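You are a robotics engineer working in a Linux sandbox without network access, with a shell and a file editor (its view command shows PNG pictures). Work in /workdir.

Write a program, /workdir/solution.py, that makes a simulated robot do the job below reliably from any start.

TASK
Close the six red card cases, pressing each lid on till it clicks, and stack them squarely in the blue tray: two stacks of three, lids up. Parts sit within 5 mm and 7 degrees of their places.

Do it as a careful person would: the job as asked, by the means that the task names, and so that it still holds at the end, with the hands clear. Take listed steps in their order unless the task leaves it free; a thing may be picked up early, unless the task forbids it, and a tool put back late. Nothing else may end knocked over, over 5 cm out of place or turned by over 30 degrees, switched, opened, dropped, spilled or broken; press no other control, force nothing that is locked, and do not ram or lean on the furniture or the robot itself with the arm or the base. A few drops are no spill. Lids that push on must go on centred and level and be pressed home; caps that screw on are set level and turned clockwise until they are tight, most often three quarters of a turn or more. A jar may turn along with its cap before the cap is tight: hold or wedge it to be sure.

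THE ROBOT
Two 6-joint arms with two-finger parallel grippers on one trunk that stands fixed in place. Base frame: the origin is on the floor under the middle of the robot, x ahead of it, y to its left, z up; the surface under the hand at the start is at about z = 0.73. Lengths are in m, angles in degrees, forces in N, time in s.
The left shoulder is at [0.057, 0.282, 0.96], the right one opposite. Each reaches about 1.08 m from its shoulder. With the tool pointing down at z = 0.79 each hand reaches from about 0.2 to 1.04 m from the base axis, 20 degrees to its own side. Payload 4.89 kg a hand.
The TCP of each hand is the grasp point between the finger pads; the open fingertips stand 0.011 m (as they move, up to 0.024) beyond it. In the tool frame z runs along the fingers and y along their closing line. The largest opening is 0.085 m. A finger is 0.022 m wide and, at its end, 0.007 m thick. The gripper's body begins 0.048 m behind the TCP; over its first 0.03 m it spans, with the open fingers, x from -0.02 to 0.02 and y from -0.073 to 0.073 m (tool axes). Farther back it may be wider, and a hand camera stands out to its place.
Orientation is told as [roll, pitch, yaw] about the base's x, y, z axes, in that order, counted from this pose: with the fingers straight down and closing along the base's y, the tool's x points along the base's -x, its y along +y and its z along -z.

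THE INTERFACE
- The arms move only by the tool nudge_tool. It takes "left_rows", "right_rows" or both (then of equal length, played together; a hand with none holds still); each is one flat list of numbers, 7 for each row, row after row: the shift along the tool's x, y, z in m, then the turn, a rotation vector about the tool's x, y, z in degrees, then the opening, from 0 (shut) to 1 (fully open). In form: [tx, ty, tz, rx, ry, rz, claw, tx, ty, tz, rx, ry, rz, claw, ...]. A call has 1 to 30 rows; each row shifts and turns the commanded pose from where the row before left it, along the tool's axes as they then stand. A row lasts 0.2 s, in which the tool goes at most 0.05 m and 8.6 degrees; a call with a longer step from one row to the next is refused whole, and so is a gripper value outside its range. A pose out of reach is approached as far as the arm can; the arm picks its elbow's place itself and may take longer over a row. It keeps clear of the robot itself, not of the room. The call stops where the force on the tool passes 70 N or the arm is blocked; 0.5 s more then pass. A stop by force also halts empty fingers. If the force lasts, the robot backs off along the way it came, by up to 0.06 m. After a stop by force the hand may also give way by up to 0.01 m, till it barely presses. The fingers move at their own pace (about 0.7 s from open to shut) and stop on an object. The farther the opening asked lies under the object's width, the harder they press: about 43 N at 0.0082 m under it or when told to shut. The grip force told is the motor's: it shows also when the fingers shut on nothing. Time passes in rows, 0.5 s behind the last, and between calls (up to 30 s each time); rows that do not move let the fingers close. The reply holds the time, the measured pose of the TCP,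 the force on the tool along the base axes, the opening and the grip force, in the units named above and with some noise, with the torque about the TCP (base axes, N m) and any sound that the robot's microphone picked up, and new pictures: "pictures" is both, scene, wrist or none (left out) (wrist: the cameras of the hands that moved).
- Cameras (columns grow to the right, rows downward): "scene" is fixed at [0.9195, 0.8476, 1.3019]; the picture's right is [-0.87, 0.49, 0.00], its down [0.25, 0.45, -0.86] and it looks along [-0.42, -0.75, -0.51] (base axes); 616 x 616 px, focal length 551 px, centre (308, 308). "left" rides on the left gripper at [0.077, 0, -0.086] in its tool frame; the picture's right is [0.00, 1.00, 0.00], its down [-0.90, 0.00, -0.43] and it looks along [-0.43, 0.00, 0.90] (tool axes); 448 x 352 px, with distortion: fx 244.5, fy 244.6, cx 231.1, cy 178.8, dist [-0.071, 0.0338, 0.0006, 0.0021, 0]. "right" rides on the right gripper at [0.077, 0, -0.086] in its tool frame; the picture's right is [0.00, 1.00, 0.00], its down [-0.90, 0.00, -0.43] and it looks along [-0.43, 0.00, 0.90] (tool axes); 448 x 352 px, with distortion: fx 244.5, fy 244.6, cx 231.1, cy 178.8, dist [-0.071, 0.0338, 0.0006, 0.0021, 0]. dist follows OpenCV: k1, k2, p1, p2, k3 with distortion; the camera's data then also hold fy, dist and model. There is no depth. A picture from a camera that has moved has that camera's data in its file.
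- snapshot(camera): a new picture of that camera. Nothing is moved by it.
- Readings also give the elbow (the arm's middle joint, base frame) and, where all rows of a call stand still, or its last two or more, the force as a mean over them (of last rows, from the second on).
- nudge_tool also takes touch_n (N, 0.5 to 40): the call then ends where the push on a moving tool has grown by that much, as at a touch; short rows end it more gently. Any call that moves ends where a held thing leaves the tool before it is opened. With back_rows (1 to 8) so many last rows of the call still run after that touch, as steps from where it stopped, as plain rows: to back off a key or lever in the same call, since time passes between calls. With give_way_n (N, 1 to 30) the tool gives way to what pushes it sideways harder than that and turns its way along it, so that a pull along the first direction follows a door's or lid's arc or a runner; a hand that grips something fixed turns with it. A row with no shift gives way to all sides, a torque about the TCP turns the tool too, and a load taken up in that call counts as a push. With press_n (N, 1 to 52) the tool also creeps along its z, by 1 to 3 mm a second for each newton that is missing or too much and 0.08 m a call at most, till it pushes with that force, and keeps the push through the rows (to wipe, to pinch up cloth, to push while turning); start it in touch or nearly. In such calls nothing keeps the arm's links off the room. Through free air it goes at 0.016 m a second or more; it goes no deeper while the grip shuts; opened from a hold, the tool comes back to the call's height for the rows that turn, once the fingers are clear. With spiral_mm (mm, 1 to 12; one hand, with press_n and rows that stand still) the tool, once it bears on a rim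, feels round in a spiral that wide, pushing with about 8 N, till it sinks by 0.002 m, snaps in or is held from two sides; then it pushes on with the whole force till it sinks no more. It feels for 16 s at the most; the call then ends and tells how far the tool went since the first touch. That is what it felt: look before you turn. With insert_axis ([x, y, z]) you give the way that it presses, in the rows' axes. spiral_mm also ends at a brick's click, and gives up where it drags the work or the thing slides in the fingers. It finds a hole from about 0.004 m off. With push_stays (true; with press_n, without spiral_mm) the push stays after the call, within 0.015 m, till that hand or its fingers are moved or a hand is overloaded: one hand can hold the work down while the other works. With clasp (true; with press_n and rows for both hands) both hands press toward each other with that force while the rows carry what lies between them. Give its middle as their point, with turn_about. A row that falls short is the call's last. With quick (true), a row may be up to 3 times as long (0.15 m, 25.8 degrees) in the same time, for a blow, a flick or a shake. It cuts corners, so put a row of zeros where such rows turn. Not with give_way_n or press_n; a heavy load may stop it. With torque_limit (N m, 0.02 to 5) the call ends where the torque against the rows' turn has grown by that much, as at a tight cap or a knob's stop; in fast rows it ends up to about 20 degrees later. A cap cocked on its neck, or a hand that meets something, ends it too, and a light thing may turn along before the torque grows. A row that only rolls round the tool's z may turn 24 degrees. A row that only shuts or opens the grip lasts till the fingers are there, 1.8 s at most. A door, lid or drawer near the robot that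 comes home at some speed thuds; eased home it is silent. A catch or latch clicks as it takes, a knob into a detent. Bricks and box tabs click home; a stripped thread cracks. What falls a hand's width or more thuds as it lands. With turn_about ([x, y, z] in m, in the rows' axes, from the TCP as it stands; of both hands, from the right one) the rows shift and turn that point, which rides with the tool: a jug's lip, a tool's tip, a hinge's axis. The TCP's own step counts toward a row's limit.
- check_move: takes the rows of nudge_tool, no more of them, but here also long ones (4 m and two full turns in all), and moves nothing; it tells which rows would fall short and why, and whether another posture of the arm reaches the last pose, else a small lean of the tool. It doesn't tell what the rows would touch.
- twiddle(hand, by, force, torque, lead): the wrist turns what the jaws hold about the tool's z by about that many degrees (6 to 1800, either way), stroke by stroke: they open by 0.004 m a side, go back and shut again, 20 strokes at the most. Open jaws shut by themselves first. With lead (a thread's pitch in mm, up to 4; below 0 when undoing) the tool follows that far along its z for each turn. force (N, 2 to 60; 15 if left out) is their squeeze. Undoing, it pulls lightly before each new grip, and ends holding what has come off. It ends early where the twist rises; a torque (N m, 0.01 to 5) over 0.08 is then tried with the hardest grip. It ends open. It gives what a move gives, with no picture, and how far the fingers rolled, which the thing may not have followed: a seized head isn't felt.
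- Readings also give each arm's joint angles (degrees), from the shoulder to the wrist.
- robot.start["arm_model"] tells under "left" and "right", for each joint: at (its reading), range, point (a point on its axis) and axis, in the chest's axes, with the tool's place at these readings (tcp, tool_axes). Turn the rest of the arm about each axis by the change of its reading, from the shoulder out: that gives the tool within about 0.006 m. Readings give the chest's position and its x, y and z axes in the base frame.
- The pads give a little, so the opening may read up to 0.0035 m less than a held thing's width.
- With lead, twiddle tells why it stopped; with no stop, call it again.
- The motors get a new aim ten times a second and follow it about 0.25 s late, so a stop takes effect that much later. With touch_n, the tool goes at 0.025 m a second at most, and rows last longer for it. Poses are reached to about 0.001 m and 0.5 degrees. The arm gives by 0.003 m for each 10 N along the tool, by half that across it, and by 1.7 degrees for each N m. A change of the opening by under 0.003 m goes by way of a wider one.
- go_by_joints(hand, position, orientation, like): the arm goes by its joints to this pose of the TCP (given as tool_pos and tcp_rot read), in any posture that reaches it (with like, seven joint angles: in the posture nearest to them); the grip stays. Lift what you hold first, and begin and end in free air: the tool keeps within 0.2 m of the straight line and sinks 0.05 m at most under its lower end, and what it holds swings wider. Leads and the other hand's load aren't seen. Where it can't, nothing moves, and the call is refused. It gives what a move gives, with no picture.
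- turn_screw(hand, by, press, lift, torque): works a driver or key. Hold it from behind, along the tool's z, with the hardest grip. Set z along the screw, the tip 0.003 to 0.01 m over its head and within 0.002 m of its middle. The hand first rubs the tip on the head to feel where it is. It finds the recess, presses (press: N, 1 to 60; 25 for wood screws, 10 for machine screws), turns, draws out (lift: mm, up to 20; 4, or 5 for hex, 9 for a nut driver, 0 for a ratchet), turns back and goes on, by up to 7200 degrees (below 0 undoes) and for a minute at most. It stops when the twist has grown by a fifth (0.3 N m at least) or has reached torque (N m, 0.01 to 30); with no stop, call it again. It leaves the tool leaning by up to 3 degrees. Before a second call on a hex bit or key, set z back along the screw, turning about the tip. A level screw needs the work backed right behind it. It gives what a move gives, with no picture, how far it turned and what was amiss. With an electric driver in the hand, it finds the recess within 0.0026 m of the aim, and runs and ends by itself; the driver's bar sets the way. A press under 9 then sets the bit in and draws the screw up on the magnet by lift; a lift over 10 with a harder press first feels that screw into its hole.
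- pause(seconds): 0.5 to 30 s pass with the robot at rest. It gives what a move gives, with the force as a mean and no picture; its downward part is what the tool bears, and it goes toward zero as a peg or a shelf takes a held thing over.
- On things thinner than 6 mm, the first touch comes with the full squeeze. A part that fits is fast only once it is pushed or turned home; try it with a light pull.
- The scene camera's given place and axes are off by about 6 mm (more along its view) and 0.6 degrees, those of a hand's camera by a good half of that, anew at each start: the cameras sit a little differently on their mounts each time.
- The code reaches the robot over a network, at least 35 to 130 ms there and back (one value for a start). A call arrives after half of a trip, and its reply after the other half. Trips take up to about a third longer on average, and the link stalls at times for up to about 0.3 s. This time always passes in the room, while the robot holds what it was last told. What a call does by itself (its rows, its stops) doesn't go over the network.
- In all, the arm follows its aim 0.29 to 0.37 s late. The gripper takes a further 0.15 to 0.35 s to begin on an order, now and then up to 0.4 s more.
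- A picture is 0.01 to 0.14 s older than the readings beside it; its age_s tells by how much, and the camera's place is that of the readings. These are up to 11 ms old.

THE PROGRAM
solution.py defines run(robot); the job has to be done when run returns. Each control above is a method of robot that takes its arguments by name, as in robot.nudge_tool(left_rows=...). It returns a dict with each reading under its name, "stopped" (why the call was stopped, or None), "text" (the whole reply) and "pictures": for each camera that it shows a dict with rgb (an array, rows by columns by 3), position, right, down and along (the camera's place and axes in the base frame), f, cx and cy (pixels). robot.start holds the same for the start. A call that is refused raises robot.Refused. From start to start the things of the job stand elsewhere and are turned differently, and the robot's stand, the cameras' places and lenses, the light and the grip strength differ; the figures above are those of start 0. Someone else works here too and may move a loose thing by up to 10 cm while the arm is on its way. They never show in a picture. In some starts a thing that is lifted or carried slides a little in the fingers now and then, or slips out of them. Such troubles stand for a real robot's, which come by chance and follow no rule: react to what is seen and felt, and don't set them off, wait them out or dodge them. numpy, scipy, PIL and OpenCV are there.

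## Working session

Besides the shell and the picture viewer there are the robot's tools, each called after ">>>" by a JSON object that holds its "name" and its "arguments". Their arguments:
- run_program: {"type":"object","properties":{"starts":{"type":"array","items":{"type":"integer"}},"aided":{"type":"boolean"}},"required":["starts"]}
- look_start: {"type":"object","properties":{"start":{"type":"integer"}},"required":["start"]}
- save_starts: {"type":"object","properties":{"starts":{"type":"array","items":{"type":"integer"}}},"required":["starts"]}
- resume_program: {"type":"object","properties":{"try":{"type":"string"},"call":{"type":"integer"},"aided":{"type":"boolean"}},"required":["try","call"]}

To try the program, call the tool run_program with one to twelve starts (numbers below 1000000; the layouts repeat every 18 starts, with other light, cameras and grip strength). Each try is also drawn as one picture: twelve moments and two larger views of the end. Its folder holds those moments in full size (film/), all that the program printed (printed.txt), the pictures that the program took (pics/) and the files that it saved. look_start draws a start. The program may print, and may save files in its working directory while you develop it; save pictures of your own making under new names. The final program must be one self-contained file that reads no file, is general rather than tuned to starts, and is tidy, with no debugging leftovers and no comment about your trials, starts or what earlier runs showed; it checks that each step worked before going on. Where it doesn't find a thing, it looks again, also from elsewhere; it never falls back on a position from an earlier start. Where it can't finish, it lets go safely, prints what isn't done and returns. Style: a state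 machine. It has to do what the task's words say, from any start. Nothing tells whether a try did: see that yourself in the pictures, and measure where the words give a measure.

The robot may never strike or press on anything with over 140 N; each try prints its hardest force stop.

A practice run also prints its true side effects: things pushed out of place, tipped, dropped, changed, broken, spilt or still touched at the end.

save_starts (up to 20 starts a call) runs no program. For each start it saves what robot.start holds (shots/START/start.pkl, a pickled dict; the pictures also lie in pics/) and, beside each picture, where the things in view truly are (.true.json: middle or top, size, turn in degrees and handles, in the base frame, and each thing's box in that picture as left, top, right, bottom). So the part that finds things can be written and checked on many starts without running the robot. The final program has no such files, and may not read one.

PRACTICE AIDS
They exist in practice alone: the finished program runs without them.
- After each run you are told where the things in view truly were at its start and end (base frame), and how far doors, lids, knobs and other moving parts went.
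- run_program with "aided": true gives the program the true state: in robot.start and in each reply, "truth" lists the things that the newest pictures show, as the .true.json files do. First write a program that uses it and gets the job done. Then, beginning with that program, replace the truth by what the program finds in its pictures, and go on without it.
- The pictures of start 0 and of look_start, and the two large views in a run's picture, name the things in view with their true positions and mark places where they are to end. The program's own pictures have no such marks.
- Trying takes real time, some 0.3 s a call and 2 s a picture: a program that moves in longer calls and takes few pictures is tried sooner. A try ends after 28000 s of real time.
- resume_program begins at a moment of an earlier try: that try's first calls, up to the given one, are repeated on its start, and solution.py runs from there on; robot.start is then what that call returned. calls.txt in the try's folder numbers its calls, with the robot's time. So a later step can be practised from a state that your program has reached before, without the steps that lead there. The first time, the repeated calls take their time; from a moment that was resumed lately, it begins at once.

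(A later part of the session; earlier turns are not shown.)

```bash
cd /workdir && cat -n src/f_plan.py
```

```text
     1	
     2	# ---------------------------------------------------------------------------- planning
     3	
     4	HOVER = 0.047                       # how far above its grasp a hand waits and looks
     5	STANDING_BACK = 0.071               # from this far behind a thing's end, a held part lets that end be seen
     6	CAMERA_EDGES = ((0.062, -0.093), (0.091, -0.079), (0.101, -0.1))       # x and z in the tool's frame
     7	MAX_DETOURS = 16
     8	TURN_OVER = shift(z=HEIGHT) @ turn("y", 180)
     9	# The way of a lid's leading corner onto its base: how far outside the base's corner, how high,
    10	# and whether the lid is tilted.  The lid hooks the corner, draws it a little to square the base,
    11	# comes level over the other walls and goes back to the middle.
    12	HOOKING = ((0.0035, 0.027, True), (0.0035, 0.013, True), (-0.0022, 0.013, True),
    13	           (-0.0052, 0.015, False), (0.0009, 0.014, False))
    14	
    15	
    16	class State(Enum):
    17	    FIND_BOARD = auto()
    18	    SURVEY = auto()
    19	    PLAN = auto()
    20	    SLIDE = auto()
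    21	    PICK = auto()
    22	    HAND_OVER = auto()
    23	    CLOSE = auto()
    24	    PRESS = auto()
    25	    MOVE = auto()
    26	    STACK = auto()
    27	    RECOVER = auto()
    28	    FINISH = auto()
    29	
    30	
    31	def tip_depth(opening):
    32	    """How far the fingertips stand beyond the TCP."""
    33	    return 0.0235 - 0.0125 * (opening / MAX_OPENING) ** 3
    34	
    35	
    36	def both(*values):
    37	    return [sign * value for value in values for sign in (-1, 1)]
    38	
    39	
    40	def gripper_points(opening=MAX_OPENING, width=MAX_OPENING):
    41	    """Points on the gripper and its camera, in the tool's frame, as it shuts from opening to width."""
    42	    tip, inner = tip_depth(width), opening / 2
    43	    return np.vstack([
    44	        lattice((-0.011, 0, 0.011), both(inner, inner + 0.0063), np.linspace(tip - 0.036, tip, 5)),
    45	        lattice((-0.0085, 0, 0.0085), both(inner + 0.011, inner + 0.0153), np.linspace(tip - 0.0075, tip - 0.03, 4)),
    46	        lattice(np.linspace(-0.014, 0.014, 5), both(inner + 0.024), [-0.031]),
    47	        lattice(np.linspace(-0.02, 0.02, 5), np.linspace(-0.073, 0.073, 13), [-0.045]),
    48	        lattice((-0.02, 0.02), np.linspace(-0.073, 0.073, 7), [-0.07]),
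    49	        lattice((-0.042, 0.042), np.linspace(-0.042, 0.042, 5), (-0.093, -0.13, -0.17)),
    50	        *(lattice([x], (-0.016, 0, 0.016), [z]) for x, z in CAMERA_EDGES)])
    51	
    52	
    53	@dataclass(eq=False)
    54	class Grasp:
    55	    pose: np.ndarray        # of the tool, in the part's frame
    56	    opening: float          # of the fingers on their way there
    57	    width: float            # of what they close on
    58	    cost: float
    59	    margin: float = 0.0015  # of room round the gripper, for a grasp that turns out a little different
    60	
    61	    def __post_init__(self):
    62	        self.points = gripper_points(self.opening, self.width)
    63	
    64	    def behind(self, pose, distance):
    65	        """The held part's pose moved along its length, away from the end that the camera is over."""
    66	        return pose @ shift(-distance * np.sign(self.pose[0, 0]))
    67	
    68	
    69	def make_grasp(spot, tilt, lowest, width, cost):
    70	    """A grasp at this spot of a part, leaning by tilt, with the fingertips this far above its foot."""
    71	    lean = math.radians(abs(tilt))
    72	    height = lowest + tip_depth(width) * math.cos(lean) + 0.011 * math.sin(lean)
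    73	    return Grasp(spot @ shift(z=height) @ turn("y", tilt) @ DOWN, min(MAX_OPENING, width + 0.016), width, cost)
    74	
    75	
    76	def span_grasps(heights, offsets, tilts):
    77	    """Grasps across a part's width; the deep, upright and central ones hold best."""
    78	    return [make_grasp(turn("z", end) @ shift(offset), tilt, lowest, 2 * HALF[1],
    79	                       lowest / 0.003 + abs(tilt) / 15 + (tilt < -20) + abs(offset) / 0.02)
    80	            for lowest, end, offset, tilt in itertools.product(heights, (0, 180), offsets, tilts)]
    81	
    82	
    83	def wall_grasps():
    84	    """Grasps on one wall of an open part."""
    85	    return [make_grasp(turn("z", side) @ shift(HALF[side % 180 // 90] - 0.0028) @ turn("z", way), tilt, 0.007, 0.002,
    86	                       10 + abs(tilt) / 15)
    87	            for side, way, tilt in itertools.product((0, 90, 180, 270), (-90, 90), (0, 25, 45))]
    88	
    89	
    90	def sliding_grasps(way):
    91	    """The open fingers astride a part's top edges, high enough to pass over the rail.
    92	
    93	    One of them is to draw the part this way along its y; the hand may lean the same way."""
    94	    return [make_grasp(turn("z", 90 + 90 * way) @ shift(0, MAX_OPENING / 2, lowest) @ turn("x", lean)
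    95	                       @ shift(0, -MAX_OPENING / 2) @ turn("z", end) @ shift(-0.0045 * np.sign(tilt)),
    96	                       tilt, 0, MAX_OPENING, lean / 3 + 3 * abs(tilt))
    97	            for end, tilt, (lean, lowest) in itertools.product(
    98	                (0, 180), (0, -28, 28), ((0, 0.0182), (4, 0.0173), (8, 0.0165)))]
    99	
   100	
   101	OFFSETS, TILTS = (0, -0.02, 0.02, -0.038, 0.038), (0, -15, 15, -28, 28, 42)
   102	LEVEL_GRASPS = span_grasps((0.004, 0.007), [0], [0])
   103	GIVING_GRASPS = span_grasps([0.003], [0.038], (42, 32))
   104	STACKING_GRASPS = span_grasps((0.005, 0.0118), OFFSETS[:3], TILTS[:5])
   105	MOVING_GRASPS = span_grasps((0.0055, 0.0125), OFFSETS, TILTS)
   106	PRESSING_GRASPS = [make_grasp(turn("z", end), tilt, HEIGHT, 0, abs(tilt) / 5)
   107	                   for end, tilt in itertools.product((0, 90, 180, 270), TILTS)]
   108	WALL_GRASPS = wall_grasps()
   109	SLIDING_GRASPS = {way: sliding_grasps(way) for way in (-1, 1)}
   110	
   111	
   112	def drawn(part, grasp, distance):
   113	    """The tool's pose once a finger has drawn the part this far along its y."""
   114	    gap = MAX_OPENING / 2 - HALF[1] + (0.0032 if part.kind is BASE else 0.0005)
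   115	    return part.pose @ shift(y=distance + math.copysign(gap, distance)) @ grasp.pose
   116	
   117	
   118	@dataclass
   119	class Errand:
   120	    """Which arm takes which part how, and the state that deals with the part then."""
   121	    cost: float
   122	    arm: Arm
   123	    part: Thing
   124	    grasp: Grasp
   125	    then: State
   126	    goal: object = None
   127	
   128	
   129	def cheapest(options):
   130	    return min(options, key=lambda option: option[0], default=None)
   131	
   132	
   133	def effort(arm, start, goal):
   134	    """About how many seconds a move takes."""
   135	    first, last = arm.joints(start), arm.joints(goal)
   136	    swing = 0.0 if first is None else np.abs(last - first).max()
   137	    return swing / 90 + apart(start, goal) / 0.2 + max(0.0, 40 - last[2]) / 15
   138	
   139	
   140	def view_pose(arm, target, distance, heading, least_lean=0):
   141	    """A tool pose whose camera has the target in the free upper half of its picture."""
   142	    outward = np.asarray(target[:2]) - arm.root[:2]
   143	    axis = np.array([outward[1], -outward[0], 0]) / np.linalg.norm(outward)
   144	    for lean in range(least_lean, 56, 6):
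   145	        pose = (shift(*target) @ spin(math.radians(lean) * axis) @ turn("z", heading) @ shift(z=distance)
   146	                @ DOWN @ turn("y", 11) @ shift(-0.077, 0, 0.086))
   147	        if arm.reaches(pose, 4, 25):
   148	            return pose
   149	    return None
   150	
   151	
   152	class Planner:
   153	    """Chooses what to do next from what the arms can reach and the fingers have room for."""
   154	
   155	    def __init__(self, robot, world):
   156	        self.robot, self.world = robot, world
   157	        self.failures = []          # errands that went wrong cost more the next time
   158	        self.detours = Counter()    # errands that only made room, for each stage of the job
   159	        self.chance = np.random.default_rng(0)
   160	
   161	    def fits(self, arm, tool, grasp, but, elbow=15):
   162	        return (all(arm.reaches(pose, 5, elbow) for pose in (tool, raised(tool, HOVER + 0.02)))
   163	                and not self.world.blocked(apply(tool, grasp.points), grasp.margin, but).any())
   164	
   165	    def exposure(self, grasp, place):
   166	        """What it costs that a load is held near the board's edge while its place is looked at."""
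   167	        return 60 * max(0.0, 0.05 + self.world.overhang(grasp.behind(place, STANDING_BACK + HALF[0])[:3, 3]))
   168	
   169	    def pickups(self, part, grasps, but=None):
   170	        """The ways to take a part: (cost, arm, grasp, tool pose).  One that lies on others goes first."""
   171	        if self.world.covered(part, but):
   172	            return
   173	        urgency = 0 if part.lies_flat else 25
   174	        for arm, grasp in itertools.product(self.robot.arms, grasps):
   175	            tool = part.pose @ grasp.pose
   176	            if self.fits(arm, tool, grasp, but or part):
   177	                failed = sum(1 + 3 * (errand.arm is arm) + 3 * (errand.grasp is grasp)
   178	                             for errand in self.failures if apart(errand.part.pose, part.pose) < 0.02)
   179	                yield grasp.cost + effort(arm, arm.aim, tool) / 2 + failed - urgency, arm, grasp, tool
   180	
   181	    def is_seat(self, base):
   182	        """Whether a base lies firmly enough to have a lid pressed on."""
   183	        return base.lies_flat and self.world.overhang(base.corners()).max() < 0.014
   184	
   185	    def seats(self, arm, grasp, start):
   186	        """The bases that this arm can put its lid on: (cost, base, the lid's turn on it)."""
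   187	        for base, end in itertools.product(filter(self.is_seat, self.world.of(BASE)), (0, 180)):
   188	            place = base.pose @ flat_pose(0, 0, LID_ON, end)
   189	            if self.fits(arm, place @ grasp.pose, grasp, base, elbow=25) and not self.world.covered(base):
   190	                yield (effort(arm, start, place @ grasp.pose) + self.exposure(grasp, place)
   191	                       - 6 * arm.side * base.pose[1, 3]), base, end
   192	
   193	    def hookings(self, arm, grasp, base, end):
   194	        """For each corner of the base, the tool's way to hook the lid on; the freest and nearest first."""
   195	        seat = base.pose @ turn("z", end)
   196	        nearest = np.where(apply(inverse(seat), arm.root)[:2] < 0, -1, 1)
   197	        ways = []
   198	        for signs in nearest * [(1, 1), (-1, -1), (-1, 1), (1, -1)]:
   199	            tilt = turn("y", 5.5 * signs[0]) @ turn("x", -8.6 * signs[1])
   200	            ways.append([seat @ shift(*signs * (HALF + outside), height) @ (tilt if tilted else np.eye(4))
   201	                         @ shift(*-signs * HALF) @ grasp.pose for outside, height, tilted in HOOKING])
   202	        return sorted(filter(arm.follows, ways), key=lambda way: any(
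   203	            self.world.blocked(apply(tool, grasp.points), 0.001, base).any() for tool in way))
   204	
   205	    def pockets(self, arm, grasp, start, but=None):
   206	        """The pockets that this arm can put its case in: (cost, pocket, the case's turn in it)."""
   207	        heights = [len(stack) for stack in self.world.stacks]
   208	        for pocket, end in itertools.product((0, 1), (0, 180)):
   209	            place = self.world.place(pocket, heights[pocket]) @ turn("z", end)
   210	            if (heights[pocket] == min(heights) < STACK_HEIGHT and self.fits(arm, place @ grasp.pose, grasp, but)
   211	                    and not self.world.covered(Thing(CASE, raised(place, -CASE_HEIGHT)), but)):
   212	                yield effort(arm, start, place @ grasp.pose) + self.exposure(grasp, place), pocket, end
   213	
   214	    def landings(self, arm, grasp, start, spots, but=None):
   215	        """Those of the spots where this arm can set its part down: (cost, the part's pose)."""
   216	        for spot, end in itertools.product(spots, (0, 180)):
   217	            pose = spot @ turn("z", end)
   218	            if self.fits(arm, pose @ grasp.pose, grasp, but):
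   219	                yield effort(arm, start, pose @ grasp.pose), pose
   220	
   221	    def refuge(self, arm, grasp, origin, tried):
   222	        """Where to leave a load: on a free spot nearby, where it came from, or else across another part."""
   223	        free = sorted(self.world.free_spots(), key=lambda spot: apart(spot, arm.aim))
   224	        for spots in (free + [origin] * Thing(LID, origin).lies_flat, self.world.perches()):
   225	            spots = [spot for spot in spots if all(apart(spot, other) > 0.08 for other in tried)]
   226	            if landing := cheapest(itertools.islice(self.landings(arm, grasp, arm.aim, spots), 30)):
   227	                return landing[1]
   228	        return None
   229	
   230	    def meeting(self, giver, grasp):
   231	        """Where an upturned lid can change hands: (cost, the giver's pose, the taker's grasp)."""
   232	        taker, options = self.robot.other(giver), []
   233	        middle = self.world.board[:2, 3]
   234	        for back, rise, heading, roll, taking in itertools.product(
   235	                (0.04, 0.1, 0.13, 0.16, 0.2), (0, 0.015), range(-45, 46, 15), (55, 65, 75), LEVEL_GRASPS):
   236	            giving = (flat_pose(middle[0] - back, middle[1] + 0.02 * giver.side, 0.9 + rise, heading - 90 * giver.side)
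   237	                      @ turn("y", -roll) @ DOWN)
   238	            tool = giving @ inverse(grasp.pose) @ TURN_OVER @ taking.pose
   239	            stops = [(arm, stop) for arm, pose in ((giver, giving), (taker, tool))
   240	                     for stop in (raised(pose, -0.012), pose @ shift(z=-0.09))]
   241	            if all(arm.reaches(pose, 13, 25) for arm, pose in stops):
   242	                strain = max(abs(arm.joints(pose)[4] - 90) for arm, pose in stops) + max(tilt_of(giving), tilt_of(tool))
   243	                options.append((strain / 10 + back * 20 + rise * 60 + (tool[2, 0] < 0) + taking.cost, giving, taking))
   244	        return cheapest(options)
   245	
   246	    def closing_errands(self):
   247	        for lid in self.world.of(LID):
   248	            base = self.world.base_under(lid)
   249	            for cost, arm, grasp, tool in self.pickups(lid, PRESSING_GRASPS if base else LEVEL_GRASPS):
   250	                if base:
   251	                    yield Errand(cost, arm, lid, grasp, State.PRESS, base)
   252	                    continue
   253	                with self.world.lacking(lid):
   254	                    seat = cheapest(self.seats(arm, grasp, tool))
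   255	                if seat:
   256	                    yield Errand(cost + seat[0], arm, lid, grasp, State.CLOSE)
   257	        for lid in self.world.of(UPTURNED):
   258	            for cost, arm, grasp, _ in self.pickups(lid, GIVING_GRASPS):
   259	                taker = self.robot.other(arm)
   260	                if any(self.seats(taker, LEVEL_GRASPS[0], taker.aim)) or any(
   261	                        self.landings(taker, LEVEL_GRASPS[0], taker.aim, self.world.free_spots(lid), lid)):
   262	                    yield Errand(cost - 20, arm, lid, grasp, State.HAND_OVER)
   263	
   264	    def stacking_errands(self):
   265	        for case in self.world.of(CASE):
   266	            for cost, arm, grasp, tool in self.pickups(case, STACKING_GRASPS):
   267	                if pocket := cheapest(self.pockets(arm, grasp, tool, case)):
   268	                    yield Errand(cost + pocket[0], arm, case, grasp, State.STACK)
   269	
   270	    def served(self, part, pose):
   271	        """How many arms could do this part's next step if it lay at this pose."""
   272	        if part.kind is BASE and not self.is_seat(Thing(BASE, pose)):
   273	            return 0
   274	        grasps = GIVING_GRASPS if part.kind is UPTURNED else LEVEL_GRASPS
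   275	        return sum(any(self.fits(arm, pose @ grasp.pose, grasp, part, elbow=30) for grasp in grasps)
   276	                   for arm in self.robot.arms)
   277	
   278	    def sliding_errands(self, waiting):
   279	        """Draws a part that the fingers have no room for a little way to where they have."""
   280	        for part in waiting:
   281	            if not part.lies_flat or self.served(part, part.pose):
   282	                continue
   283	            stuck = not any(self.pickups(part, MOVING_GRASPS))
   284	            body = lattice(np.linspace(-HALF[0], HALF[0], 9), both(HALF[1]), [0.005])
   285	            for way, grasps in SLIDING_GRASPS.items():
   286	                goals = {distance: Thing(part.kind, part.pose @ shift(y=distance)) for distance in itertools.takewhile(
   287	                    lambda distance: not self.world.blocked(apply(part.pose, body + [0, distance, 0]), 0.003, part).any(),
   288	                    way * np.arange(0.003, 0.03, 0.0015))}
   289	                good = [distance for distance, goal in goals.items() if self.served(part, goal.pose)]
   290	                if stuck and not good:
   291	                    good = [distance for distance, goal in goals.items() if any(self.pickups(goal, MOVING_GRASPS, part))]
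   292	                for cost, arm, grasp, _ in self.pickups(part, grasps if good else []):
   293	                    distance = good[min(len(good) // 2, 5)]
   294	                    if self.fits(arm, drawn(part, grasp, distance), grasp, part):
   295	                        yield Errand(cost - 30, arm, part, grasp, State.SLIDE, distance)
   296	
   297	    def spots(self, part, away):
   298	        """Some free spots at least this far from the part, with how many arms could serve it there."""
   299	        spots = [spot for spot in self.world.free_spots(part) if apart(spot, part.pose) > away]
   300	        return [(self.served(part, spots[index]), spots[index]) for index in self.chance.permutation(len(spots))[:150]]
   301	
   302	    def carrying_errands(self, part, goals, cost):
   303	        """For each arm, the best way to bring the part to one of the goals."""
   304	        grasps = MOVING_GRASPS + (WALL_GRASPS if part.kind in (BASE, UPTURNED) else [])
   305	        pickups = sorted(self.pickups(part, grasps if goals else []), key=lambda pickup: pickup[0])
   306	        for arm in self.robot.arms:
   307	            for taking, _, grasp, tool in [pickup for pickup in pickups if pickup[1] is arm][:6]:
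   308	                if landing := cheapest(self.landings(arm, grasp, tool, goals[:40], part)):
   309	                    yield Errand(cost + taking + landing[0], arm, part, grasp, State.MOVE, landing[1])
   310	                    break
   311	
   312	    def moving_errands(self, waiting):
   313	        """Brings a waiting part to where more arms can serve it."""
   314	        for part in waiting:
   315	            now = self.served(part, part.pose) if part.lies_flat else 0
   316	            spots = self.spots(part, 0.03) if now < 2 else []
   317	            for arms in range(now + 1, 3):
   318	                yield from self.carrying_errands(part, [spot for count, spot in spots if count == arms], 30 * now - 10 * arms)
   319	
   320	    def clearing_errands(self, waiting, direct):
   321	        """Takes a part out of the way, best one without which something could be done."""
   322	        for part in self.world.parts:
   323	            others = [other for other in waiting if other is not part]
   324	            with self.world.lacking(part):
   325	                helps = any(itertools.chain(direct(), self.sliding_errands(others), self.moving_errands(others)))
   326	            crowding = min((apart(part.pose, other.pose) for other in others), default=1)
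   327	            goals = [spot for count, spot in self.spots(part, 0.12)
   328	                     if count == 1 and all(apart(spot, other.pose) > 0.13 for other in others)]
   329	            goals = goals or [spot for _, spot in self.spots(part, 0.05)]
   330	            yield from self.carrying_errands(part, goals, 150 - 60 * helps + 50 * crowding + self.chance.uniform(0, 10))
   331	
   332	    def next_errand(self):
   333	        """All cases are closed before the first is stacked, unless one of them cannot be closed."""
   334	        pairs = self.world.of(BASE) and self.world.of(LID, UPTURNED)
   335	        for waiting, direct, progress in (
   336	                (pairs and self.world.of(BASE, LID, UPTURNED), self.closing_errands, self.world.closed),
   337	                (self.world.of(CASE), self.stacking_errands, len(self.world.stacked))):
   338	            errands = list(direct())
   339	            if waiting and self.detours[direct, progress] < MAX_DETOURS:
   340	                errands += self.sliding_errands(waiting)
   341	                for bearable, more in ((20, self.moving_errands(waiting)), (90, self.clearing_errands(waiting, direct))):
   342	                    if all(errand.cost > bearable for errand in errands):
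   343	                        errands += more
   344	            if errand := min(errands, key=lambda errand: errand.cost, default=None):
   345	                self.detours[direct, progress] += errand.then in (State.SLIDE, State.MOVE)
   346	                return errand
   347	        return None
```

```bash
cd /workdir && cat -n src/g_job.py | head -300
```

```text
     1	
     2	# ----------------------------------------------------------------------------- the job
     3	
     4	MAX_STEPS, MAX_TROUBLES = 400, 30
     5	MAX_SURVEYS = 3                     # in a row, while something is missing
     6	TOUCH = 3.0                         # N
     7	# How far along the board the left and the right hand look, how far across it, from what
     8	# distance, with what heading and with what lean.
     9	SURVEY_LOOKS = (((0.42, 0.08), -0.05, 0.40, 0, 30), ((0.25, 0.25), -0.05, 0.40, 0, 30),
    10	                ((0.08, 0.42), -0.05, 0.40, 0, 30), ((0.05, 0.27), -0.02, 0.29, 80, 0),
    11	                ((0.27, 0.05), -0.02, 0.29, 80, 0), ((0.40, 0.16), -0.02, 0.29, -80, 0),
    12	                ((0.16, 0.40), -0.02, 0.29, -80, 0))
    13	
    14	
    15	class Trouble(Exception):
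    16	    """Something is not as it was expected to be."""
    17	
    18	
    19	@dataclass
    20	class Load:
    21	    """A part in a hand.  The grasp's pose follows what the hand's camera sees."""
    22	    part: Thing
    23	    grasp: Grasp
    24	    taken: Grasp            # as it was when the fingers shut
    25	    origin: np.ndarray      # where the part was then
    26	
    27	
    28	class Job:
    29	    """The state machine: each state is a method that does one step and returns the next state."""
    30	
    31	    def __init__(self, link):
    32	        self.link = link
    33	        self.robot = Robot(link)
    34	        self.world = self.planner = self.errand = None
    35	        self.loads = {}
    36	        self.doubts = []        # poses that a close look did not bear out
    37	        self.calibrated = False
    38	        self.troubles = 0
    39	        self.placings = 0       # how often a case was set down in the tray
    40	        self.misses = 0         # surveys in a row whose parts did not add up
    41	        self.idle = 0           # plans in a row that found nothing to do
    42	
    43	    def run(self):
    44	        state = State.FIND_BOARD
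    45	        for _ in range(MAX_STEPS):
    46	            if state is State.FINISH or self.troubles > MAX_TROUBLES:
    47	                break
    48	            try:
    49	                state = getattr(self, state.name.lower())()
    50	            except (Trouble, self.link.Refused) as trouble:
    51	                print(f"{state.name}: {trouble}")
    52	                self.troubles += 1
    53	                state = State.RECOVER
    54	        self.finish()
    55	
    56	    # ------------------------------------------------------------------------ moving
    57	
    58	    def play(self, paths, **options):
    59	        """Plays paths that should run freely.  Returns whether they ended at a touch."""
    60	        if any(path is None for path in paths.values()):
    61	            raise Trouble("out of reach")
    62	        finished = self.robot.play(paths, **options)
    63	        for arm, load in list(self.loads.items()):
    64	            if arm.opening < load.grasp.width - 0.012 or self.robot.lost(arm):
    65	                self.world.fallen.append(self.loads.pop(arm).part)
    66	                raise Trouble(f"the {load.part.kind.name} slipped out of the {arm.name} hand")
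    67	            load.part.pose = arm.pose @ inverse(load.grasp.pose)
    68	        if not finished and not self.robot.touched():
    69	            raise Trouble(self.robot.reply["stopped"])
    70	        return not finished
    71	
    72	    def go(self, arm, *stops, **options):
    73	        return self.play({arm: arm.route(*stops)}, **options)
    74	
    75	    def feel(self, arm, *stops, touch=TOUCH):
    76	        """Moves slowly through the stops.  Returns whether the hand met something on the way."""
    77	        return self.play({arm: arm.route(*stops, step=0.0017)}, touch_n=touch)
    78	
    79	    def settle(self, arm, goal):
    80	        """Goes to a pose nearby, and makes up for what the move misses it by."""
    81	        for _ in range(3):
    82	            self.go(arm, goal)
    83	            if np.linalg.norm(difference(arm.pose, goal)[:3]) < 0.0009:
    84	                break
    85	
    86	    def grip(self, arm, opening):
    87	        arm.claw = opening / MAX_OPENING
    88	        self.play({arm: [arm.aim]}, rest=0)
    89	
    90	    def way(self, arm, goal):
    91	        """The lowest path to the goal on which the hand and its load clear everything."""
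    92	        points = gripper_points()
    93	        if arm in self.loads:
    94	            load = self.loads[arm]
    95	            body = lattice(np.linspace(-HALF[0], HALF[0], 6), np.linspace(-HALF[1], HALF[1], 4), (0, HEIGHT))
    96	            points = np.vstack([load.grasp.points, apply(inverse(load.grasp.pose), body)])
    97	        for level in min(arm.aim[2, 3], goal[2, 3]) + np.arange(0, 0.25, 0.015):
    98	            first, last = (raised(pose, level - pose[2, 3]) if level > pose[2, 3] else pose for pose in (arm.aim, goal))
    99	            legs = ([] if first is arm.aim else arm.line(arm.aim, first), arm.line(first, last),
   100	                    [] if last is goal else arm.line(last, goal))
   101	            if None not in legs and not self.world.blocked(
   102	                    np.array([apply(pose, points) for pose in legs[1]]), 0.011).any():
   103	                return legs[0] + legs[0][-1:] + legs[1] + legs[1][-1:] * bool(legs[2]) + legs[2]
   104	        return None
   105	
   106	    def travel(self, arm, goal, **options):
   107	        self.play({arm: self.way(arm, goal)}, **options)
   108	
   109	    def park(self, *arms):
   110	        paths = {}
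   111	        for arm in arms:
   112	            rest = flat_pose(0.45, 0.42 * arm.side, 1.0, 0) @ DOWN
   113	            if np.linalg.norm(arm.aim[:3, 3] - rest[:3, 3]) > 0.02:
   114	                paths[arm] = arm.route(rest) if self.world is None else self.way(arm, rest)
   115	        if paths:
   116	            self.play(paths, rest=0)
   117	
   118	    # ----------------------------------------------------------------------- looking
   119	
   120	    def look(self, arm):
   121	        return Picture(self.link.snapshot(camera=arm.name)["pictures"][arm.name], arm)
   122	
   123	    def look_with_both(self, poses):
   124	        poses = {arm: pose for arm, pose in zip(self.robot.arms, poses) if pose is not None}
   125	        if poses:
   126	            self.play({arm: arm.route(pose) if self.world is None else self.way(arm, pose)
   127	                       for arm, pose in poses.items()}, rest=2)
   128	        return [self.look(arm) for arm in poses]
   129	
   130	    def confirm(self, thing, pictures, doubt=(0.0008, 0.0003, 0, 0, 0, 0.007)):
   131	        """Checks from close by that a thing is where it was, and refines its pose.
   132	
   133	        A survey follows a failed check; if that finds the thing at the same place, it is believed."""
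   134	        pictures = [picture.without([part for part in self.world.parts if part is not thing]) for picture in pictures]
   135	        for level, yaw, reaches in ((0.002, 1, (0.005, 0.003)), (0.005, 2, (0.011, 0.006, 0.003))):
   136	            seen = Thing(thing.kind, thing.pose)
   137	            fit([seen], pictures, [on_the_level(level, yaw)], reaches)
   138	            if not belied(seen, pictures):
   139	                thing.pose = corrected(thing.pose, seen.pose, np.array(doubt))
   140	                return
   141	        if not any(apart(thing.pose, pose) < 0.004 for pose in self.doubts):
   142	            self.doubts.append(thing.pose)
   143	            raise Trouble(f"the {thing.kind.name} is not where it was")
   144	
   145	    def look_in_hand(self, arm, picture):
   146	        """Updates where the load sits in the hand."""
   147	        load = self.loads[arm]
   148	        seen = find_in_hand(load.part, picture, self.world.parts + self.world.stacked)
   149	        if seen is not None:
   150	            # A part that was taken level is where it should be lengthwise, and only slides down.
   151	            lengthwise = 0 if tilt_of(load.origin) < 1.5 else 0.0007
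   152	            doubt = np.array([lengthwise, 0, 0.0009, 0, 0.015, 0])
   153	            load.part.pose = corrected(load.part.pose @ PADS, seen.pose @ PADS, doubt) @ inverse(PADS)
   154	            load.grasp = replace(load.grasp, pose=inverse(load.part.pose) @ arm.pose)
   155	        slide = difference(load.grasp.pose, load.taken.pose)
   156	        if seen is None or np.any(np.abs(slide[[0, 2, 4]]) > [0.008, 0.0055, 0.1]):
   157	            raise Trouble(f"the {load.part.kind.name} is no longer held as it was taken")
   158	
   159	    def sight(self, arm, place, under, half):
   160	        """Looks at the load, and past it at both ends of the thing under its place."""
   161	        load, pictures = self.loads[arm], []
   162	        higher = [case for case in self.world.stacked if case.pose[2, 3] > under.pose[2, 3] + 0.002]
   163	        for distance in (STANDING_BACK + half, 0.09 - half):
   164	            pose = load.grasp.behind(raised(place, HOVER), distance)
   165	            if self.world.overhang(pose[:3, 3]) < 0.02 and (path := self.way(arm, pose @ load.grasp.pose)):
   166	                self.play({arm: path}, rest=2)
   167	                picture = self.look(arm)
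   168	                self.look_in_hand(arm, picture)
   169	                pictures.append(picture.without([load.part, *higher]))
   170	        self.confirm(under, pictures)
   171	
   172	    def look_around(self):
   173	        """Pictures of the whole board, from other places each time that something was amiss."""
   174	        board, pictures = self.world.board, []
   175	        angle = 2.4 * (self.troubles + self.idle // 2)
   176	        along, across = 0.02 * min(1.5 + self.misses, 5) * np.array([math.sin(angle), (math.cos(angle) - 1) / 2])
   177	        for alongs, aside, distance, heading, lean in SURVEY_LOOKS:
   178	            pictures += self.look_with_both([
   179	                view_pose(arm, apply(board, [along - arm.side * out, across + aside, 0.01]),
   180	                          distance, yaw_of(board) + 90 + heading, lean)
   181	                for arm, out in zip(self.robot.arms, alongs)])
   182	        return pictures
   183	
   184	    def find_fixtures(self, pictures):
   185	        """Fits the tray and the rail, and looks for them afresh if they were moved."""
   186	        world = self.world
   187	        before = world.tray.pose
   188	        pictures = [picture.without(world.stacked) for picture in pictures]
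   189	        for thing in (world.tray, world.rail):
   190	            fit([thing], pictures, [on_the_level(0.01, 3)], (0.012, 0.006))
   191	            if match(thing, pictures, 0.004) < 0.6 and (found := find_one(pictures, thing.kind, world.board[:2, 3])):
   192	                thing.pose = found.pose @ turn("z", 180 * (found.pose[:3, 0] @ thing.pose[:3, 0] < 0))
   193	        if not self.calibrated:
   194	            fit([world.tray, world.rail], pictures, [on_the_level(0.01, 3)] * 2, (0.006, 0.003), self.robot.arms)
   195	        world.follow(world.tray, before)
   196	
   197	    def check_stacks(self, pictures):
   198	        """Takes the cases of a stack for loose ones, from the top down to the first that shows."""
   199	        for stack, other in itertools.permutations(self.world.stacks):
   200	            views = [picture.without(other) for picture in pictures]
   201	            while stack:
   202	                top = Thing(STACKED, stack[-1].pose)
   203	                fit([top], views, [on_the_level(0.004, 3)], (0.008, 0.004, 0.003))
   204	                if match(top, views) > GOOD_MATCH:
   205	                    stack[-1] = top
   206	                    break
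   207	                self.world.parts.append(Thing(CASE, stack.pop().pose))
   208	
   209	    def find_clear_parts(self, pictures):
   210	        """The parts that lie by themselves, the plainest first.  At first this also calibrates the cameras."""
   211	        fixtures = [self.world.tray, self.world.rail]
   212	        parts = find_rectangles(pictures, LID, self.world.board[:2, 3], 2 * CASES, 0.45)
   213	        arms = () if self.calibrated else self.robot.arms
   214	        for reaches in ((0.012, 0.006, 0.003), (0.004, 0.003)):
   215	            things = fixtures * (not self.calibrated) + parts
   216	            spreads = [on_the_level(0.01, 6) if self.world.overhang(thing.pose[:3, 3]) < -0.012 or thing in fixtures
   217	                       else spread(0.01, 0.006, 4, 6) for thing in things]
   218	            fit(things, pictures, spreads, reaches, arms)
   219	            for part in parts:
   220	                part.kind = classify(part, pictures)
   221	        for thing in fixtures:
   222	            thing.pose = flat_pose(*thing.pose[:2, 3], BOARD_Z, yaw_of(thing.pose))
   223	        for part in parts:
   224	            lay(part, pictures, self.world)
   225	            part.kind = classify(part, pictures)
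   226	        matches, clear = {part: match(part, pictures) for part in parts}, []
   227	        for part in sorted(parts, key=matches.get, reverse=True):
   228	            if matches[part] > GOOD_MATCH and not any(part.overlaps(other) for other in clear):
   229	                clear.append(part)
   230	        return clear
   231	
   232	    def find_parts(self, pictures):
   233	        """The loose parts.  Where they lie on each other, the lowest are looked for where they were."""
   234	        world = self.world
   235	        expected = 2 * CASES - world.closed - len(world.stacked)
   236	        clear = self.find_clear_parts(pictures)
   237	        if len(clear) >= expected:
   238	            return clear[:expected]
   239	        lowest = [old for old in world.parts if old.lies_flat or not any(map(old.lies_on, world.parts))]
   240	        guesses = []
   241	        for olds, hints in ((lowest, world.parts + world.fallen), ([], [])):
   242	            parts = [Thing(old.kind, old.pose) for old in olds]
   243	            refit(parts, pictures)
   244	            parts = [part for part in parts if is_red(part, pictures)]
   245	            parts += [Thing(part.kind, part.pose) for part in clear if not any(map(part.overlaps, parts))]
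   246	            while len(parts) < expected and (part := find_another(pictures, world, parts, clear + hints)):
   247	                parts.append(part)
   248	            refit(parts, pictures)
   249	            guesses.append(parts)
   250	        tracked, afresh = guesses
   251	        parts = afresh if evidence(afresh, pictures) > evidence(tracked, pictures) + 1000 else tracked
   252	        covered = [part for part in parts if any(other.lies_on(part) for other in parts)]
   253	        for part in parts:
   254	            if part not in covered:
   255	                part.kind = classify(part, pictures)
   256	        for part in covered:
   257	            bases = sum(other.kind is BASE for other in parts) - (CASES - world.closed)
   258	            if len(parts) == expected and bases == (1 if part.kind is BASE else -1):
   259	                part.kind = LID if part.kind is BASE else BASE      # the count tells what does not show
   260	        return parts
   261	
   262	    def mark_cases(self, parts):
   263	        """A closed case looks like a lid: each of them is taken for the one that was nearest before.
   264	
   265	        Returns the lids and cases that were not seen again."""
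   266	        known, seen = ([part for part in group if part.kind in (LID, CASE)]
   267	                       for group in (self.world.parts + self.world.fallen, parts))
   268	        distances = np.reshape([np.linalg.norm(old.pose[:3, 3] - new.pose[:3, 3]) for old in known for new in seen],
   269	                               (len(known), len(seen)))
   270	        olds, news = linear_sum_assignment(np.sqrt(distances))
   271	        for old, new in zip(olds, news):
   272	            seen[new].kind = known[old].kind
   273	        if self.world.closed == CASES:
   274	            for part in seen:
   275	                part.kind = CASE
   276	        return [old for index, old in enumerate(known) if index not in olds]
   277	
   278	    # ------------------------------------------------------------------------ states
   279	
   280	    def find_board(self):
   281	        for x, y in ((0.76, 0.0), (0.6, 0.0), (0.9, 0.0), (0.7, 0.2), (0.7, -0.2)):
   282	            pictures = self.look_with_both([view_pose(arm, (x, y + 0.2 * arm.side, BOARD_Z), 0.48, 0)
   283	                                            for arm in self.robot.arms])
   284	            tray = find_one(pictures, TRAY, (x, y))
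   285	            rail = tray and find_one(pictures, RAIL, tray.pose[:2, 3])
   286	            if rail:
   287	                self.world = World(tray, rail)
   288	                self.planner = Planner(self.robot, self.world)
   289	                return State.SURVEY
   290	        print("The board with the tray is nowhere to be seen.")
   291	        return State.FINISH
   292	
   293	    def survey(self):
   294	        world, pictures = self.world, self.look_around()
   295	        self.find_fixtures(pictures)
   296	        self.check_stacks(pictures)
   297	        parts = self.find_parts([picture.without(world.stacked) for picture in pictures])
   298	        unseen = self.mark_cases(parts)
   299	        bases, lids, upturned, cases = (sum(part.kind is kind for part in parts) for kind in (BASE, LID, UPTURNED, CASE))
   300	        complete = bases == lids + upturned == CASES - world.closed and cases + len(world.stacked) == world.closed
```

```bash
cd /workdir && cat -n src/g_job.py | tail -n +301
```

```text
   301	        self.misses = 0 if complete else self.misses + 1
   302	        believed = complete or self.misses >= MAX_SURVEYS
   303	        if believed:
   304	            world.parts, world.fallen, self.calibrated = parts, [] if complete else unseen, True
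   305	            world.centre_bases()
   306	        world.sort_stacks()
   307	        if not believed:
   308	            raise Trouble("the parts that show do not add up to six cases")
   309	        return State.PLAN
   310	
   311	    def plan(self):
   312	        self.errand = self.planner.next_errand()
   313	        if self.errand is None:
   314	            self.idle += 1
   315	            return State.FINISH if self.done or self.idle > MAX_SURVEYS else State.SURVEY
   316	        self.idle = 0
   317	        return self.errand.then if self.errand.then in (State.SLIDE, State.PRESS) else State.PICK
   318	
   319	    @property
   320	    def done(self):
   321	        """Whether a survey after the last errand has shown both stacks complete."""
   322	        return self.idle > 1 and len(self.world.stacked) == CASES
   323	
   324	    def hover(self, arm, part, grasp):
   325	        """Brings the hand over a part, checks that it is still there and sets the fingers for it."""
   326	        self.park(self.robot.other(arm))
   327	        arm.claw = 1.0
   328	        self.travel(arm, raised(part.pose @ grasp.pose, HOVER), rest=2)
   329	        self.confirm(part, [self.look(arm)])
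   330	        if grasp.opening < MAX_OPENING:
   331	            self.grip(arm, grasp.opening)
   332	
   333	    def straddle(self, arm, part, grasp):
   334	        """Brings the open fingers down beside a part."""
   335	        for aside in (0, 0.0018, -0.0018):
   336	            tool = grasp.pose @ shift(y=aside)
   337	            self.settle(arm, part.pose @ raised(tool, 0.028))
   338	            if not self.feel(arm, part.pose @ tool) or (inverse(part.pose) @ arm.pose)[2, 3] < tool[2, 3] + 0.002:
   339	                return
   340	        raise Trouble("a finger comes down on something")
   341	
   342	    def slide(self):
   343	        arm, part, grasp, distance = self.errand.arm, self.errand.part, self.errand.grasp, self.errand.goal
   344	        self.hover(arm, part, grasp)
   345	        self.straddle(arm, part, grasp)
   346	        if self.feel(arm, drawn(part, grasp, distance), touch=8):
   347	            raise Trouble(f"the {part.kind.name} does not slide")
   348	        part.pose = part.pose @ shift(y=distance)
   349	        self.go(arm, raised(part.pose @ grasp.pose, 0.004), raised(part.pose @ grasp.pose, HOVER), rest=2)
   350	        self.confirm(part, [self.look(arm)])
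   351	        return State.PLAN
   352	
   353	    def pick(self):
   354	        arm, part, grasp = self.errand.arm, self.errand.part, self.errand.grasp
   355	        self.hover(arm, part, grasp)
   356	        self.straddle(arm, part, grasp)
   357	        self.take(arm, part, grasp)
   358	        self.world.parts.remove(part)
   359	        self.go(arm, raised(arm.aim, HOVER), rest=0)
   360	        return self.errand.then
   361	
   362	    def take(self, arm, part, grasp):
   363	        """Shuts the fingers, which bring the part's middle between them."""
   364	        self.grip(arm, 0.0)
   365	        if not grasp.width - (0.009 if part.kind is BASE else 0.0035) < arm.opening < grasp.width + 0.004:
   366	            raise Trouble(f"the fingers did not close on the {part.kind.name}")
   367	        sunk = difference(arm.pose, part.pose @ grasp.pose)
   368	        grasp = replace(grasp, pose=grasp.pose @ shift(sunk[0], 0, sunk[2]) @ spin([0, sunk[4], 0]), margin=0)
   369	        self.loads[arm] = Load(part, grasp, grasp, part.pose)
   370	
   371	    def release(self, arm):
   372	        load = self.loads.pop(arm)
   373	        self.grip(arm, load.grasp.opening)
   374	        return load.part
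   375	
   376	    def let_go(self, arm, pose):
   377	        """Leaves the load, which has come to rest at this pose, and lifts the hand off it."""
   378	        part = self.loads[arm].part
   379	        part.pose = pose
   380	        self.world.parts.append(part)
   381	        self.release(arm)
   382	        self.go(arm, raised(arm.aim, HOVER), rest=0)
   383	        return part
   384	
   385	    def hand_over(self):
   386	        giver, taker = self.errand.arm, self.robot.other(self.errand.arm)
   387	        meeting = self.planner.meeting(giver, self.loads[giver].grasp)
   388	        if meeting is None:
   389	            raise Trouble("the hands cannot meet")
   390	        _, giving, grasp = meeting
   391	        self.travel(giver, giving)
   392	        lid = Thing(LID, self.loads[giver].part.pose @ TURN_OVER)
   393	        taker.claw = 1.0
   394	        self.travel(taker, lid.pose @ grasp.pose @ shift(z=-0.09))
   395	        self.go(taker, lid.pose @ grasp.pose @ shift(z=-HOVER), rest=2)
   396	        lid = find_offered(lid, self.look(taker).without(self.world.parts))
   397	        if lid is None:
   398	            raise Trouble("the lid is not where the other hand should hold it")
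   399	        self.straddle(taker, lid, grasp)
   400	        self.take(taker, lid, grasp)
   401	        self.release(giver)
   402	        self.go(giver, giver.aim @ shift(z=-0.08), rest=0)
   403	        self.park(giver)
   404	        if any(self.planner.seats(taker, self.loads[taker].grasp, taker.aim)):
   405	            return State.CLOSE
   406	        self.errand.goal = None
   407	        return State.MOVE
   408	
   409	    def close(self):
   410	        (arm, load), = self.loads.items()
   411	        seat = cheapest(self.planner.seats(arm, load.grasp, arm.aim))
   412	        if seat is None:
   413	            raise Trouble("no base is within reach")
   414	        _, base, end = seat
   415	        clicks = self.robot.clicks
   416	        for attempt in range(4):
   417	            self.sight(arm, base.pose @ turn("z", end), base, HALF[0])
   418	            ways = self.planner.hookings(arm, load.grasp, base, end)
   419	            if not ways:
   420	                raise Trouble("the base is out of reach")
   421	            above, *way = ways[attempt % len(ways)]
   422	            tool = base.pose @ flat_pose(0, 0, LID_ON, end) @ load.grasp.pose
   423	            self.go(arm, raised(above, 0.01))
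   424	            self.settle(arm, above)
   425	            if not any(self.feel(arm, pose, touch=4.5) for pose in way):
   426	                self.feel(arm, raised(tool, -0.003))
   427	            if arm.pose[2, 3] < tool[2, 3] + 0.005:
   428	                return self.push_home(arm, base, clicks)
   429	            self.go(arm, raised(arm.aim, 0.02), rest=0)
   430	        raise Trouble("the lid does not go on")
   431	
   432	    def push_home(self, arm, base, clicks):
   433	        """Pushes the lid down till it clicks.  One that does not is left to the fingertips."""
   434	        start = arm.aim
   435	        for depth in (0.0055, 0.0075):
   436	            if self.robot.clicks == clicks:
   437	                self.play({arm: arm.route(raised(start, -depth), step=0.0015)}, rest=3)
   438	        self.go(arm, arm.pose, rest=0)
   439	        lid = self.let_go(arm, raised(base.pose, LID_ON + 0.002))
   440	        if self.robot.clicks > clicks:
   441	            self.world.join(lid, base)
   442	        return State.PLAN
   443	
   444	    def press(self):
   445	        """Presses on a lid that has sunk onto its base, till it clicks or is felt to be home."""
   446	        arm, lid, grasp, base = self.errand.arm, self.errand.part, self.errand.grasp, self.errand.goal
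   447	        self.hover(arm, lid, grasp)
   448	        self.grip(arm, 0.0)
   449	        home = flat_pose(*lid.pose[:2, 3], base.pose[2, 3] + LID_ON, yaw_of(lid.pose))
   450	        clicks, gaps = self.robot.clicks, []
   451	        for along in (0, -0.035, 0.035):
   452	            if self.robot.clicks == clicks:
   453	                tool = home @ shift(along) @ grasp.pose
   454	                self.go(arm, raised(tool, 0.022))
   455	                self.feel(arm, raised(tool, -0.014), touch=22)
   456	                gaps.append(arm.pose[2, 3] - tool[2, 3])
   457	                self.go(arm, raised(tool, 0.03), rest=0)
   458	        if min(gaps) < -0.008:
   459	            raise Trouble("there is no lid on the base")
   460	        if self.robot.clicks > clicks or max(gaps) < 0.002:
   461	            base.pose = raised(home, -LID_ON)
   462	            self.world.join(lid, base)
   463	        else:
   464	            lid.pose = raised(home, 0.008)
   465	        return State.PLAN
   466	
   467	    def lower(self, arm, tool, slack, touch=TOUCH):
   468	        """Lowers the load till it touches.  Returns whether that is at most slack above this pose."""
   469	        if path := self.way(arm, raised(tool, 0.036 + slack)):
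   470	            self.play({arm: path})
   471	            self.settle(arm, raised(tool, 0.006 + 2 * slack))
   472	            if self.feel(arm, raised(tool, -0.007), touch=touch) and arm.pose[2, 3] < tool[2, 3] + slack:
   473	                return True
   474	            self.go(arm, raised(tool, 0.036 + slack), rest=0)
   475	        return False
   476	
   477	    def put_down(self, arm, goal=None):
   478	        """Sets the load down at the goal, or else wherever there is room.
   479	
   480	        The push is enough to level a part that has swung between the pads."""
   481	        load, tried = self.loads[arm], []
   482	        while len(tried) < 5:
   483	            if goal is None or tried:
   484	                goal = self.planner.refuge(arm, load.taken, load.origin, tried)
   485	            if goal is None:
   486	                break
   487	            if self.lower(arm, goal @ load.taken.pose, 0.016, touch=8):
   488	                self.let_go(arm, goal)
   489	                return
   490	            tried.append(goal)
   491	        self.feel(arm, raised(arm.aim, TABLE_Z - load.part.pose[2, 3]))
   492	        self.world.fallen.append(self.release(arm))
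   493	        raise Trouble("there was no free spot to set the part down")
   494	
   495	    def move(self):
   496	        arm, = self.loads
   497	        self.put_down(arm, self.errand.goal)
   498	        return State.PLAN
   499	
   500	    def stack(self):
   501	        (arm, load), = self.loads.items()
   502	        choice = cheapest(self.planner.pockets(arm, load.grasp, arm.aim))
   503	        if choice is None:
   504	            raise Trouble("no pocket is within reach")
   505	        _, pocket, end = choice
   506	        world, stack = self.world, self.world.stacks[pocket]
   507	        under, half = (stack[-1], HALF[0]) if stack else (world.tray, TRAY.half[1])
   508	        for along in (0, 0) if stack else (0, 0, 0.0015, -0.0015, 0.003, -0.003):
   509	            before = under.pose
   510	            self.sight(arm, world.place(pocket, len(stack)) @ turn("z", end), under, half)
   511	            world.follow(under, before)
   512	            place = world.place(pocket, len(stack)) @ turn("z", end)
   513	            tool = place @ shift(along) @ load.grasp.pose @ shift(*-arm.drift)
   514	            if self.lower(arm, tool, 0.004):
   515	                self.square(arm, tool)
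   516	                self.let_go(arm, place)
   517	                world.sort_stacks()
   518	                self.check_top(arm, pocket, tool)
   519	                return State.PLAN
   520	        raise Trouble("the case does not come to rest at its place")
   521	
   522	    def square(self, arm, tool):
   523	        """Sets a load that has come down beside its place down again."""
   524	        for _ in range(3):
   525	            if apart(arm.pose, tool) > 0.0011:
   526	                down = raised(tool, arm.pose[2, 3] - tool[2, 3])
   527	                self.feel(arm, raised(arm.aim, 0.002), raised(down, 0.002), raised(down, -0.004))
   528	
   529	    def check_top(self, arm, pocket, tool):
   530	        """Measures, in one picture, how the case that was just stacked sits.  One that is off is stacked anew."""
   531	        world, stack = self.world, self.world.stacks[pocket]
   532	        view = view_pose(arm, apply(stack[-1].pose, [0, 0, CASE_HEIGHT]), 0.22, yaw_of(arm.aim) + 180)
   533	        if view is not None:
   534	            self.travel(arm, view, rest=2)
   535	        picture, before, doubt = self.look(arm), world.tray.pose, (0.0001, 0.0001, 0, 0, 0, 0.003)
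   536	        self.confirm(world.tray, [picture.without(world.stacked)], doubt)
   537	        world.follow(world.tray, before)
   538	        self.confirm(stack[-1], [picture], doubt)
   539	        place = world.place(pocket, len(stack) - 1)
   540	        arm.drift += np.clip(0.5 * (stack[-1].pose - place)[:2, 3] @ tool[:2, :3], -0.0015, 0.0015)
   541	        self.placings += 1
   542	        if not stack[-1].sits_at(place, 0.0025 if self.placings < 2 * CASES else SLACK):
   543	            world.parts.append(Thing(CASE, stack.pop().pose))
   544	
   545	    def recover(self):
   546	        """Frees and empties the hands, so that everything can be looked at afresh."""
   547	        if self.errand is not None:
   548	            self.planner.failures.append(self.errand)
   549	            self.errand = None
   550	        self.empty_hands()
   551	        return State.FIND_BOARD if self.world is None else State.SURVEY
   552	
   553	    def empty_hands(self):
   554	        for arm in self.robot.arms:
   555	            if arm not in self.loads:
   556	                if arm.claw < 1:
   557	                    self.grip(arm, min(MAX_OPENING, arm.opening + 0.016))
   558	                if arm.aim[2, 3] < 0.93 and (path := arm.route(arm.aim @ shift(z=-0.05))):
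   559	                    self.play({arm: path}, rest=0)
   560	                arm.claw = 1.0
   561	        for arm in list(self.loads):
   562	            self.park(self.robot.other(arm))
   563	            self.put_down(arm)
   564	
   565	    def finish(self):
   566	        try:
   567	            self.empty_hands()
   568	            self.park(*self.robot.arms)
   569	        except (Trouble, self.link.Refused) as trouble:
   570	            print(f"FINISH: {trouble}")
   571	        if self.world is None:
   572	            print("Not done: no case is closed or stacked.")
   573	        elif self.done:
   574	            print("Done: six closed cases stand in the tray, in two stacks of three.")
   575	        else:
   576	            print(f"Not done: {CASES - len(self.world.stacked)} cases are not stacked, "
   577	                  f"and {CASES - self.world.closed} of them are not closed.")
   578	
   579	
   580	def run(robot):
   581	    Job(robot).run()
```

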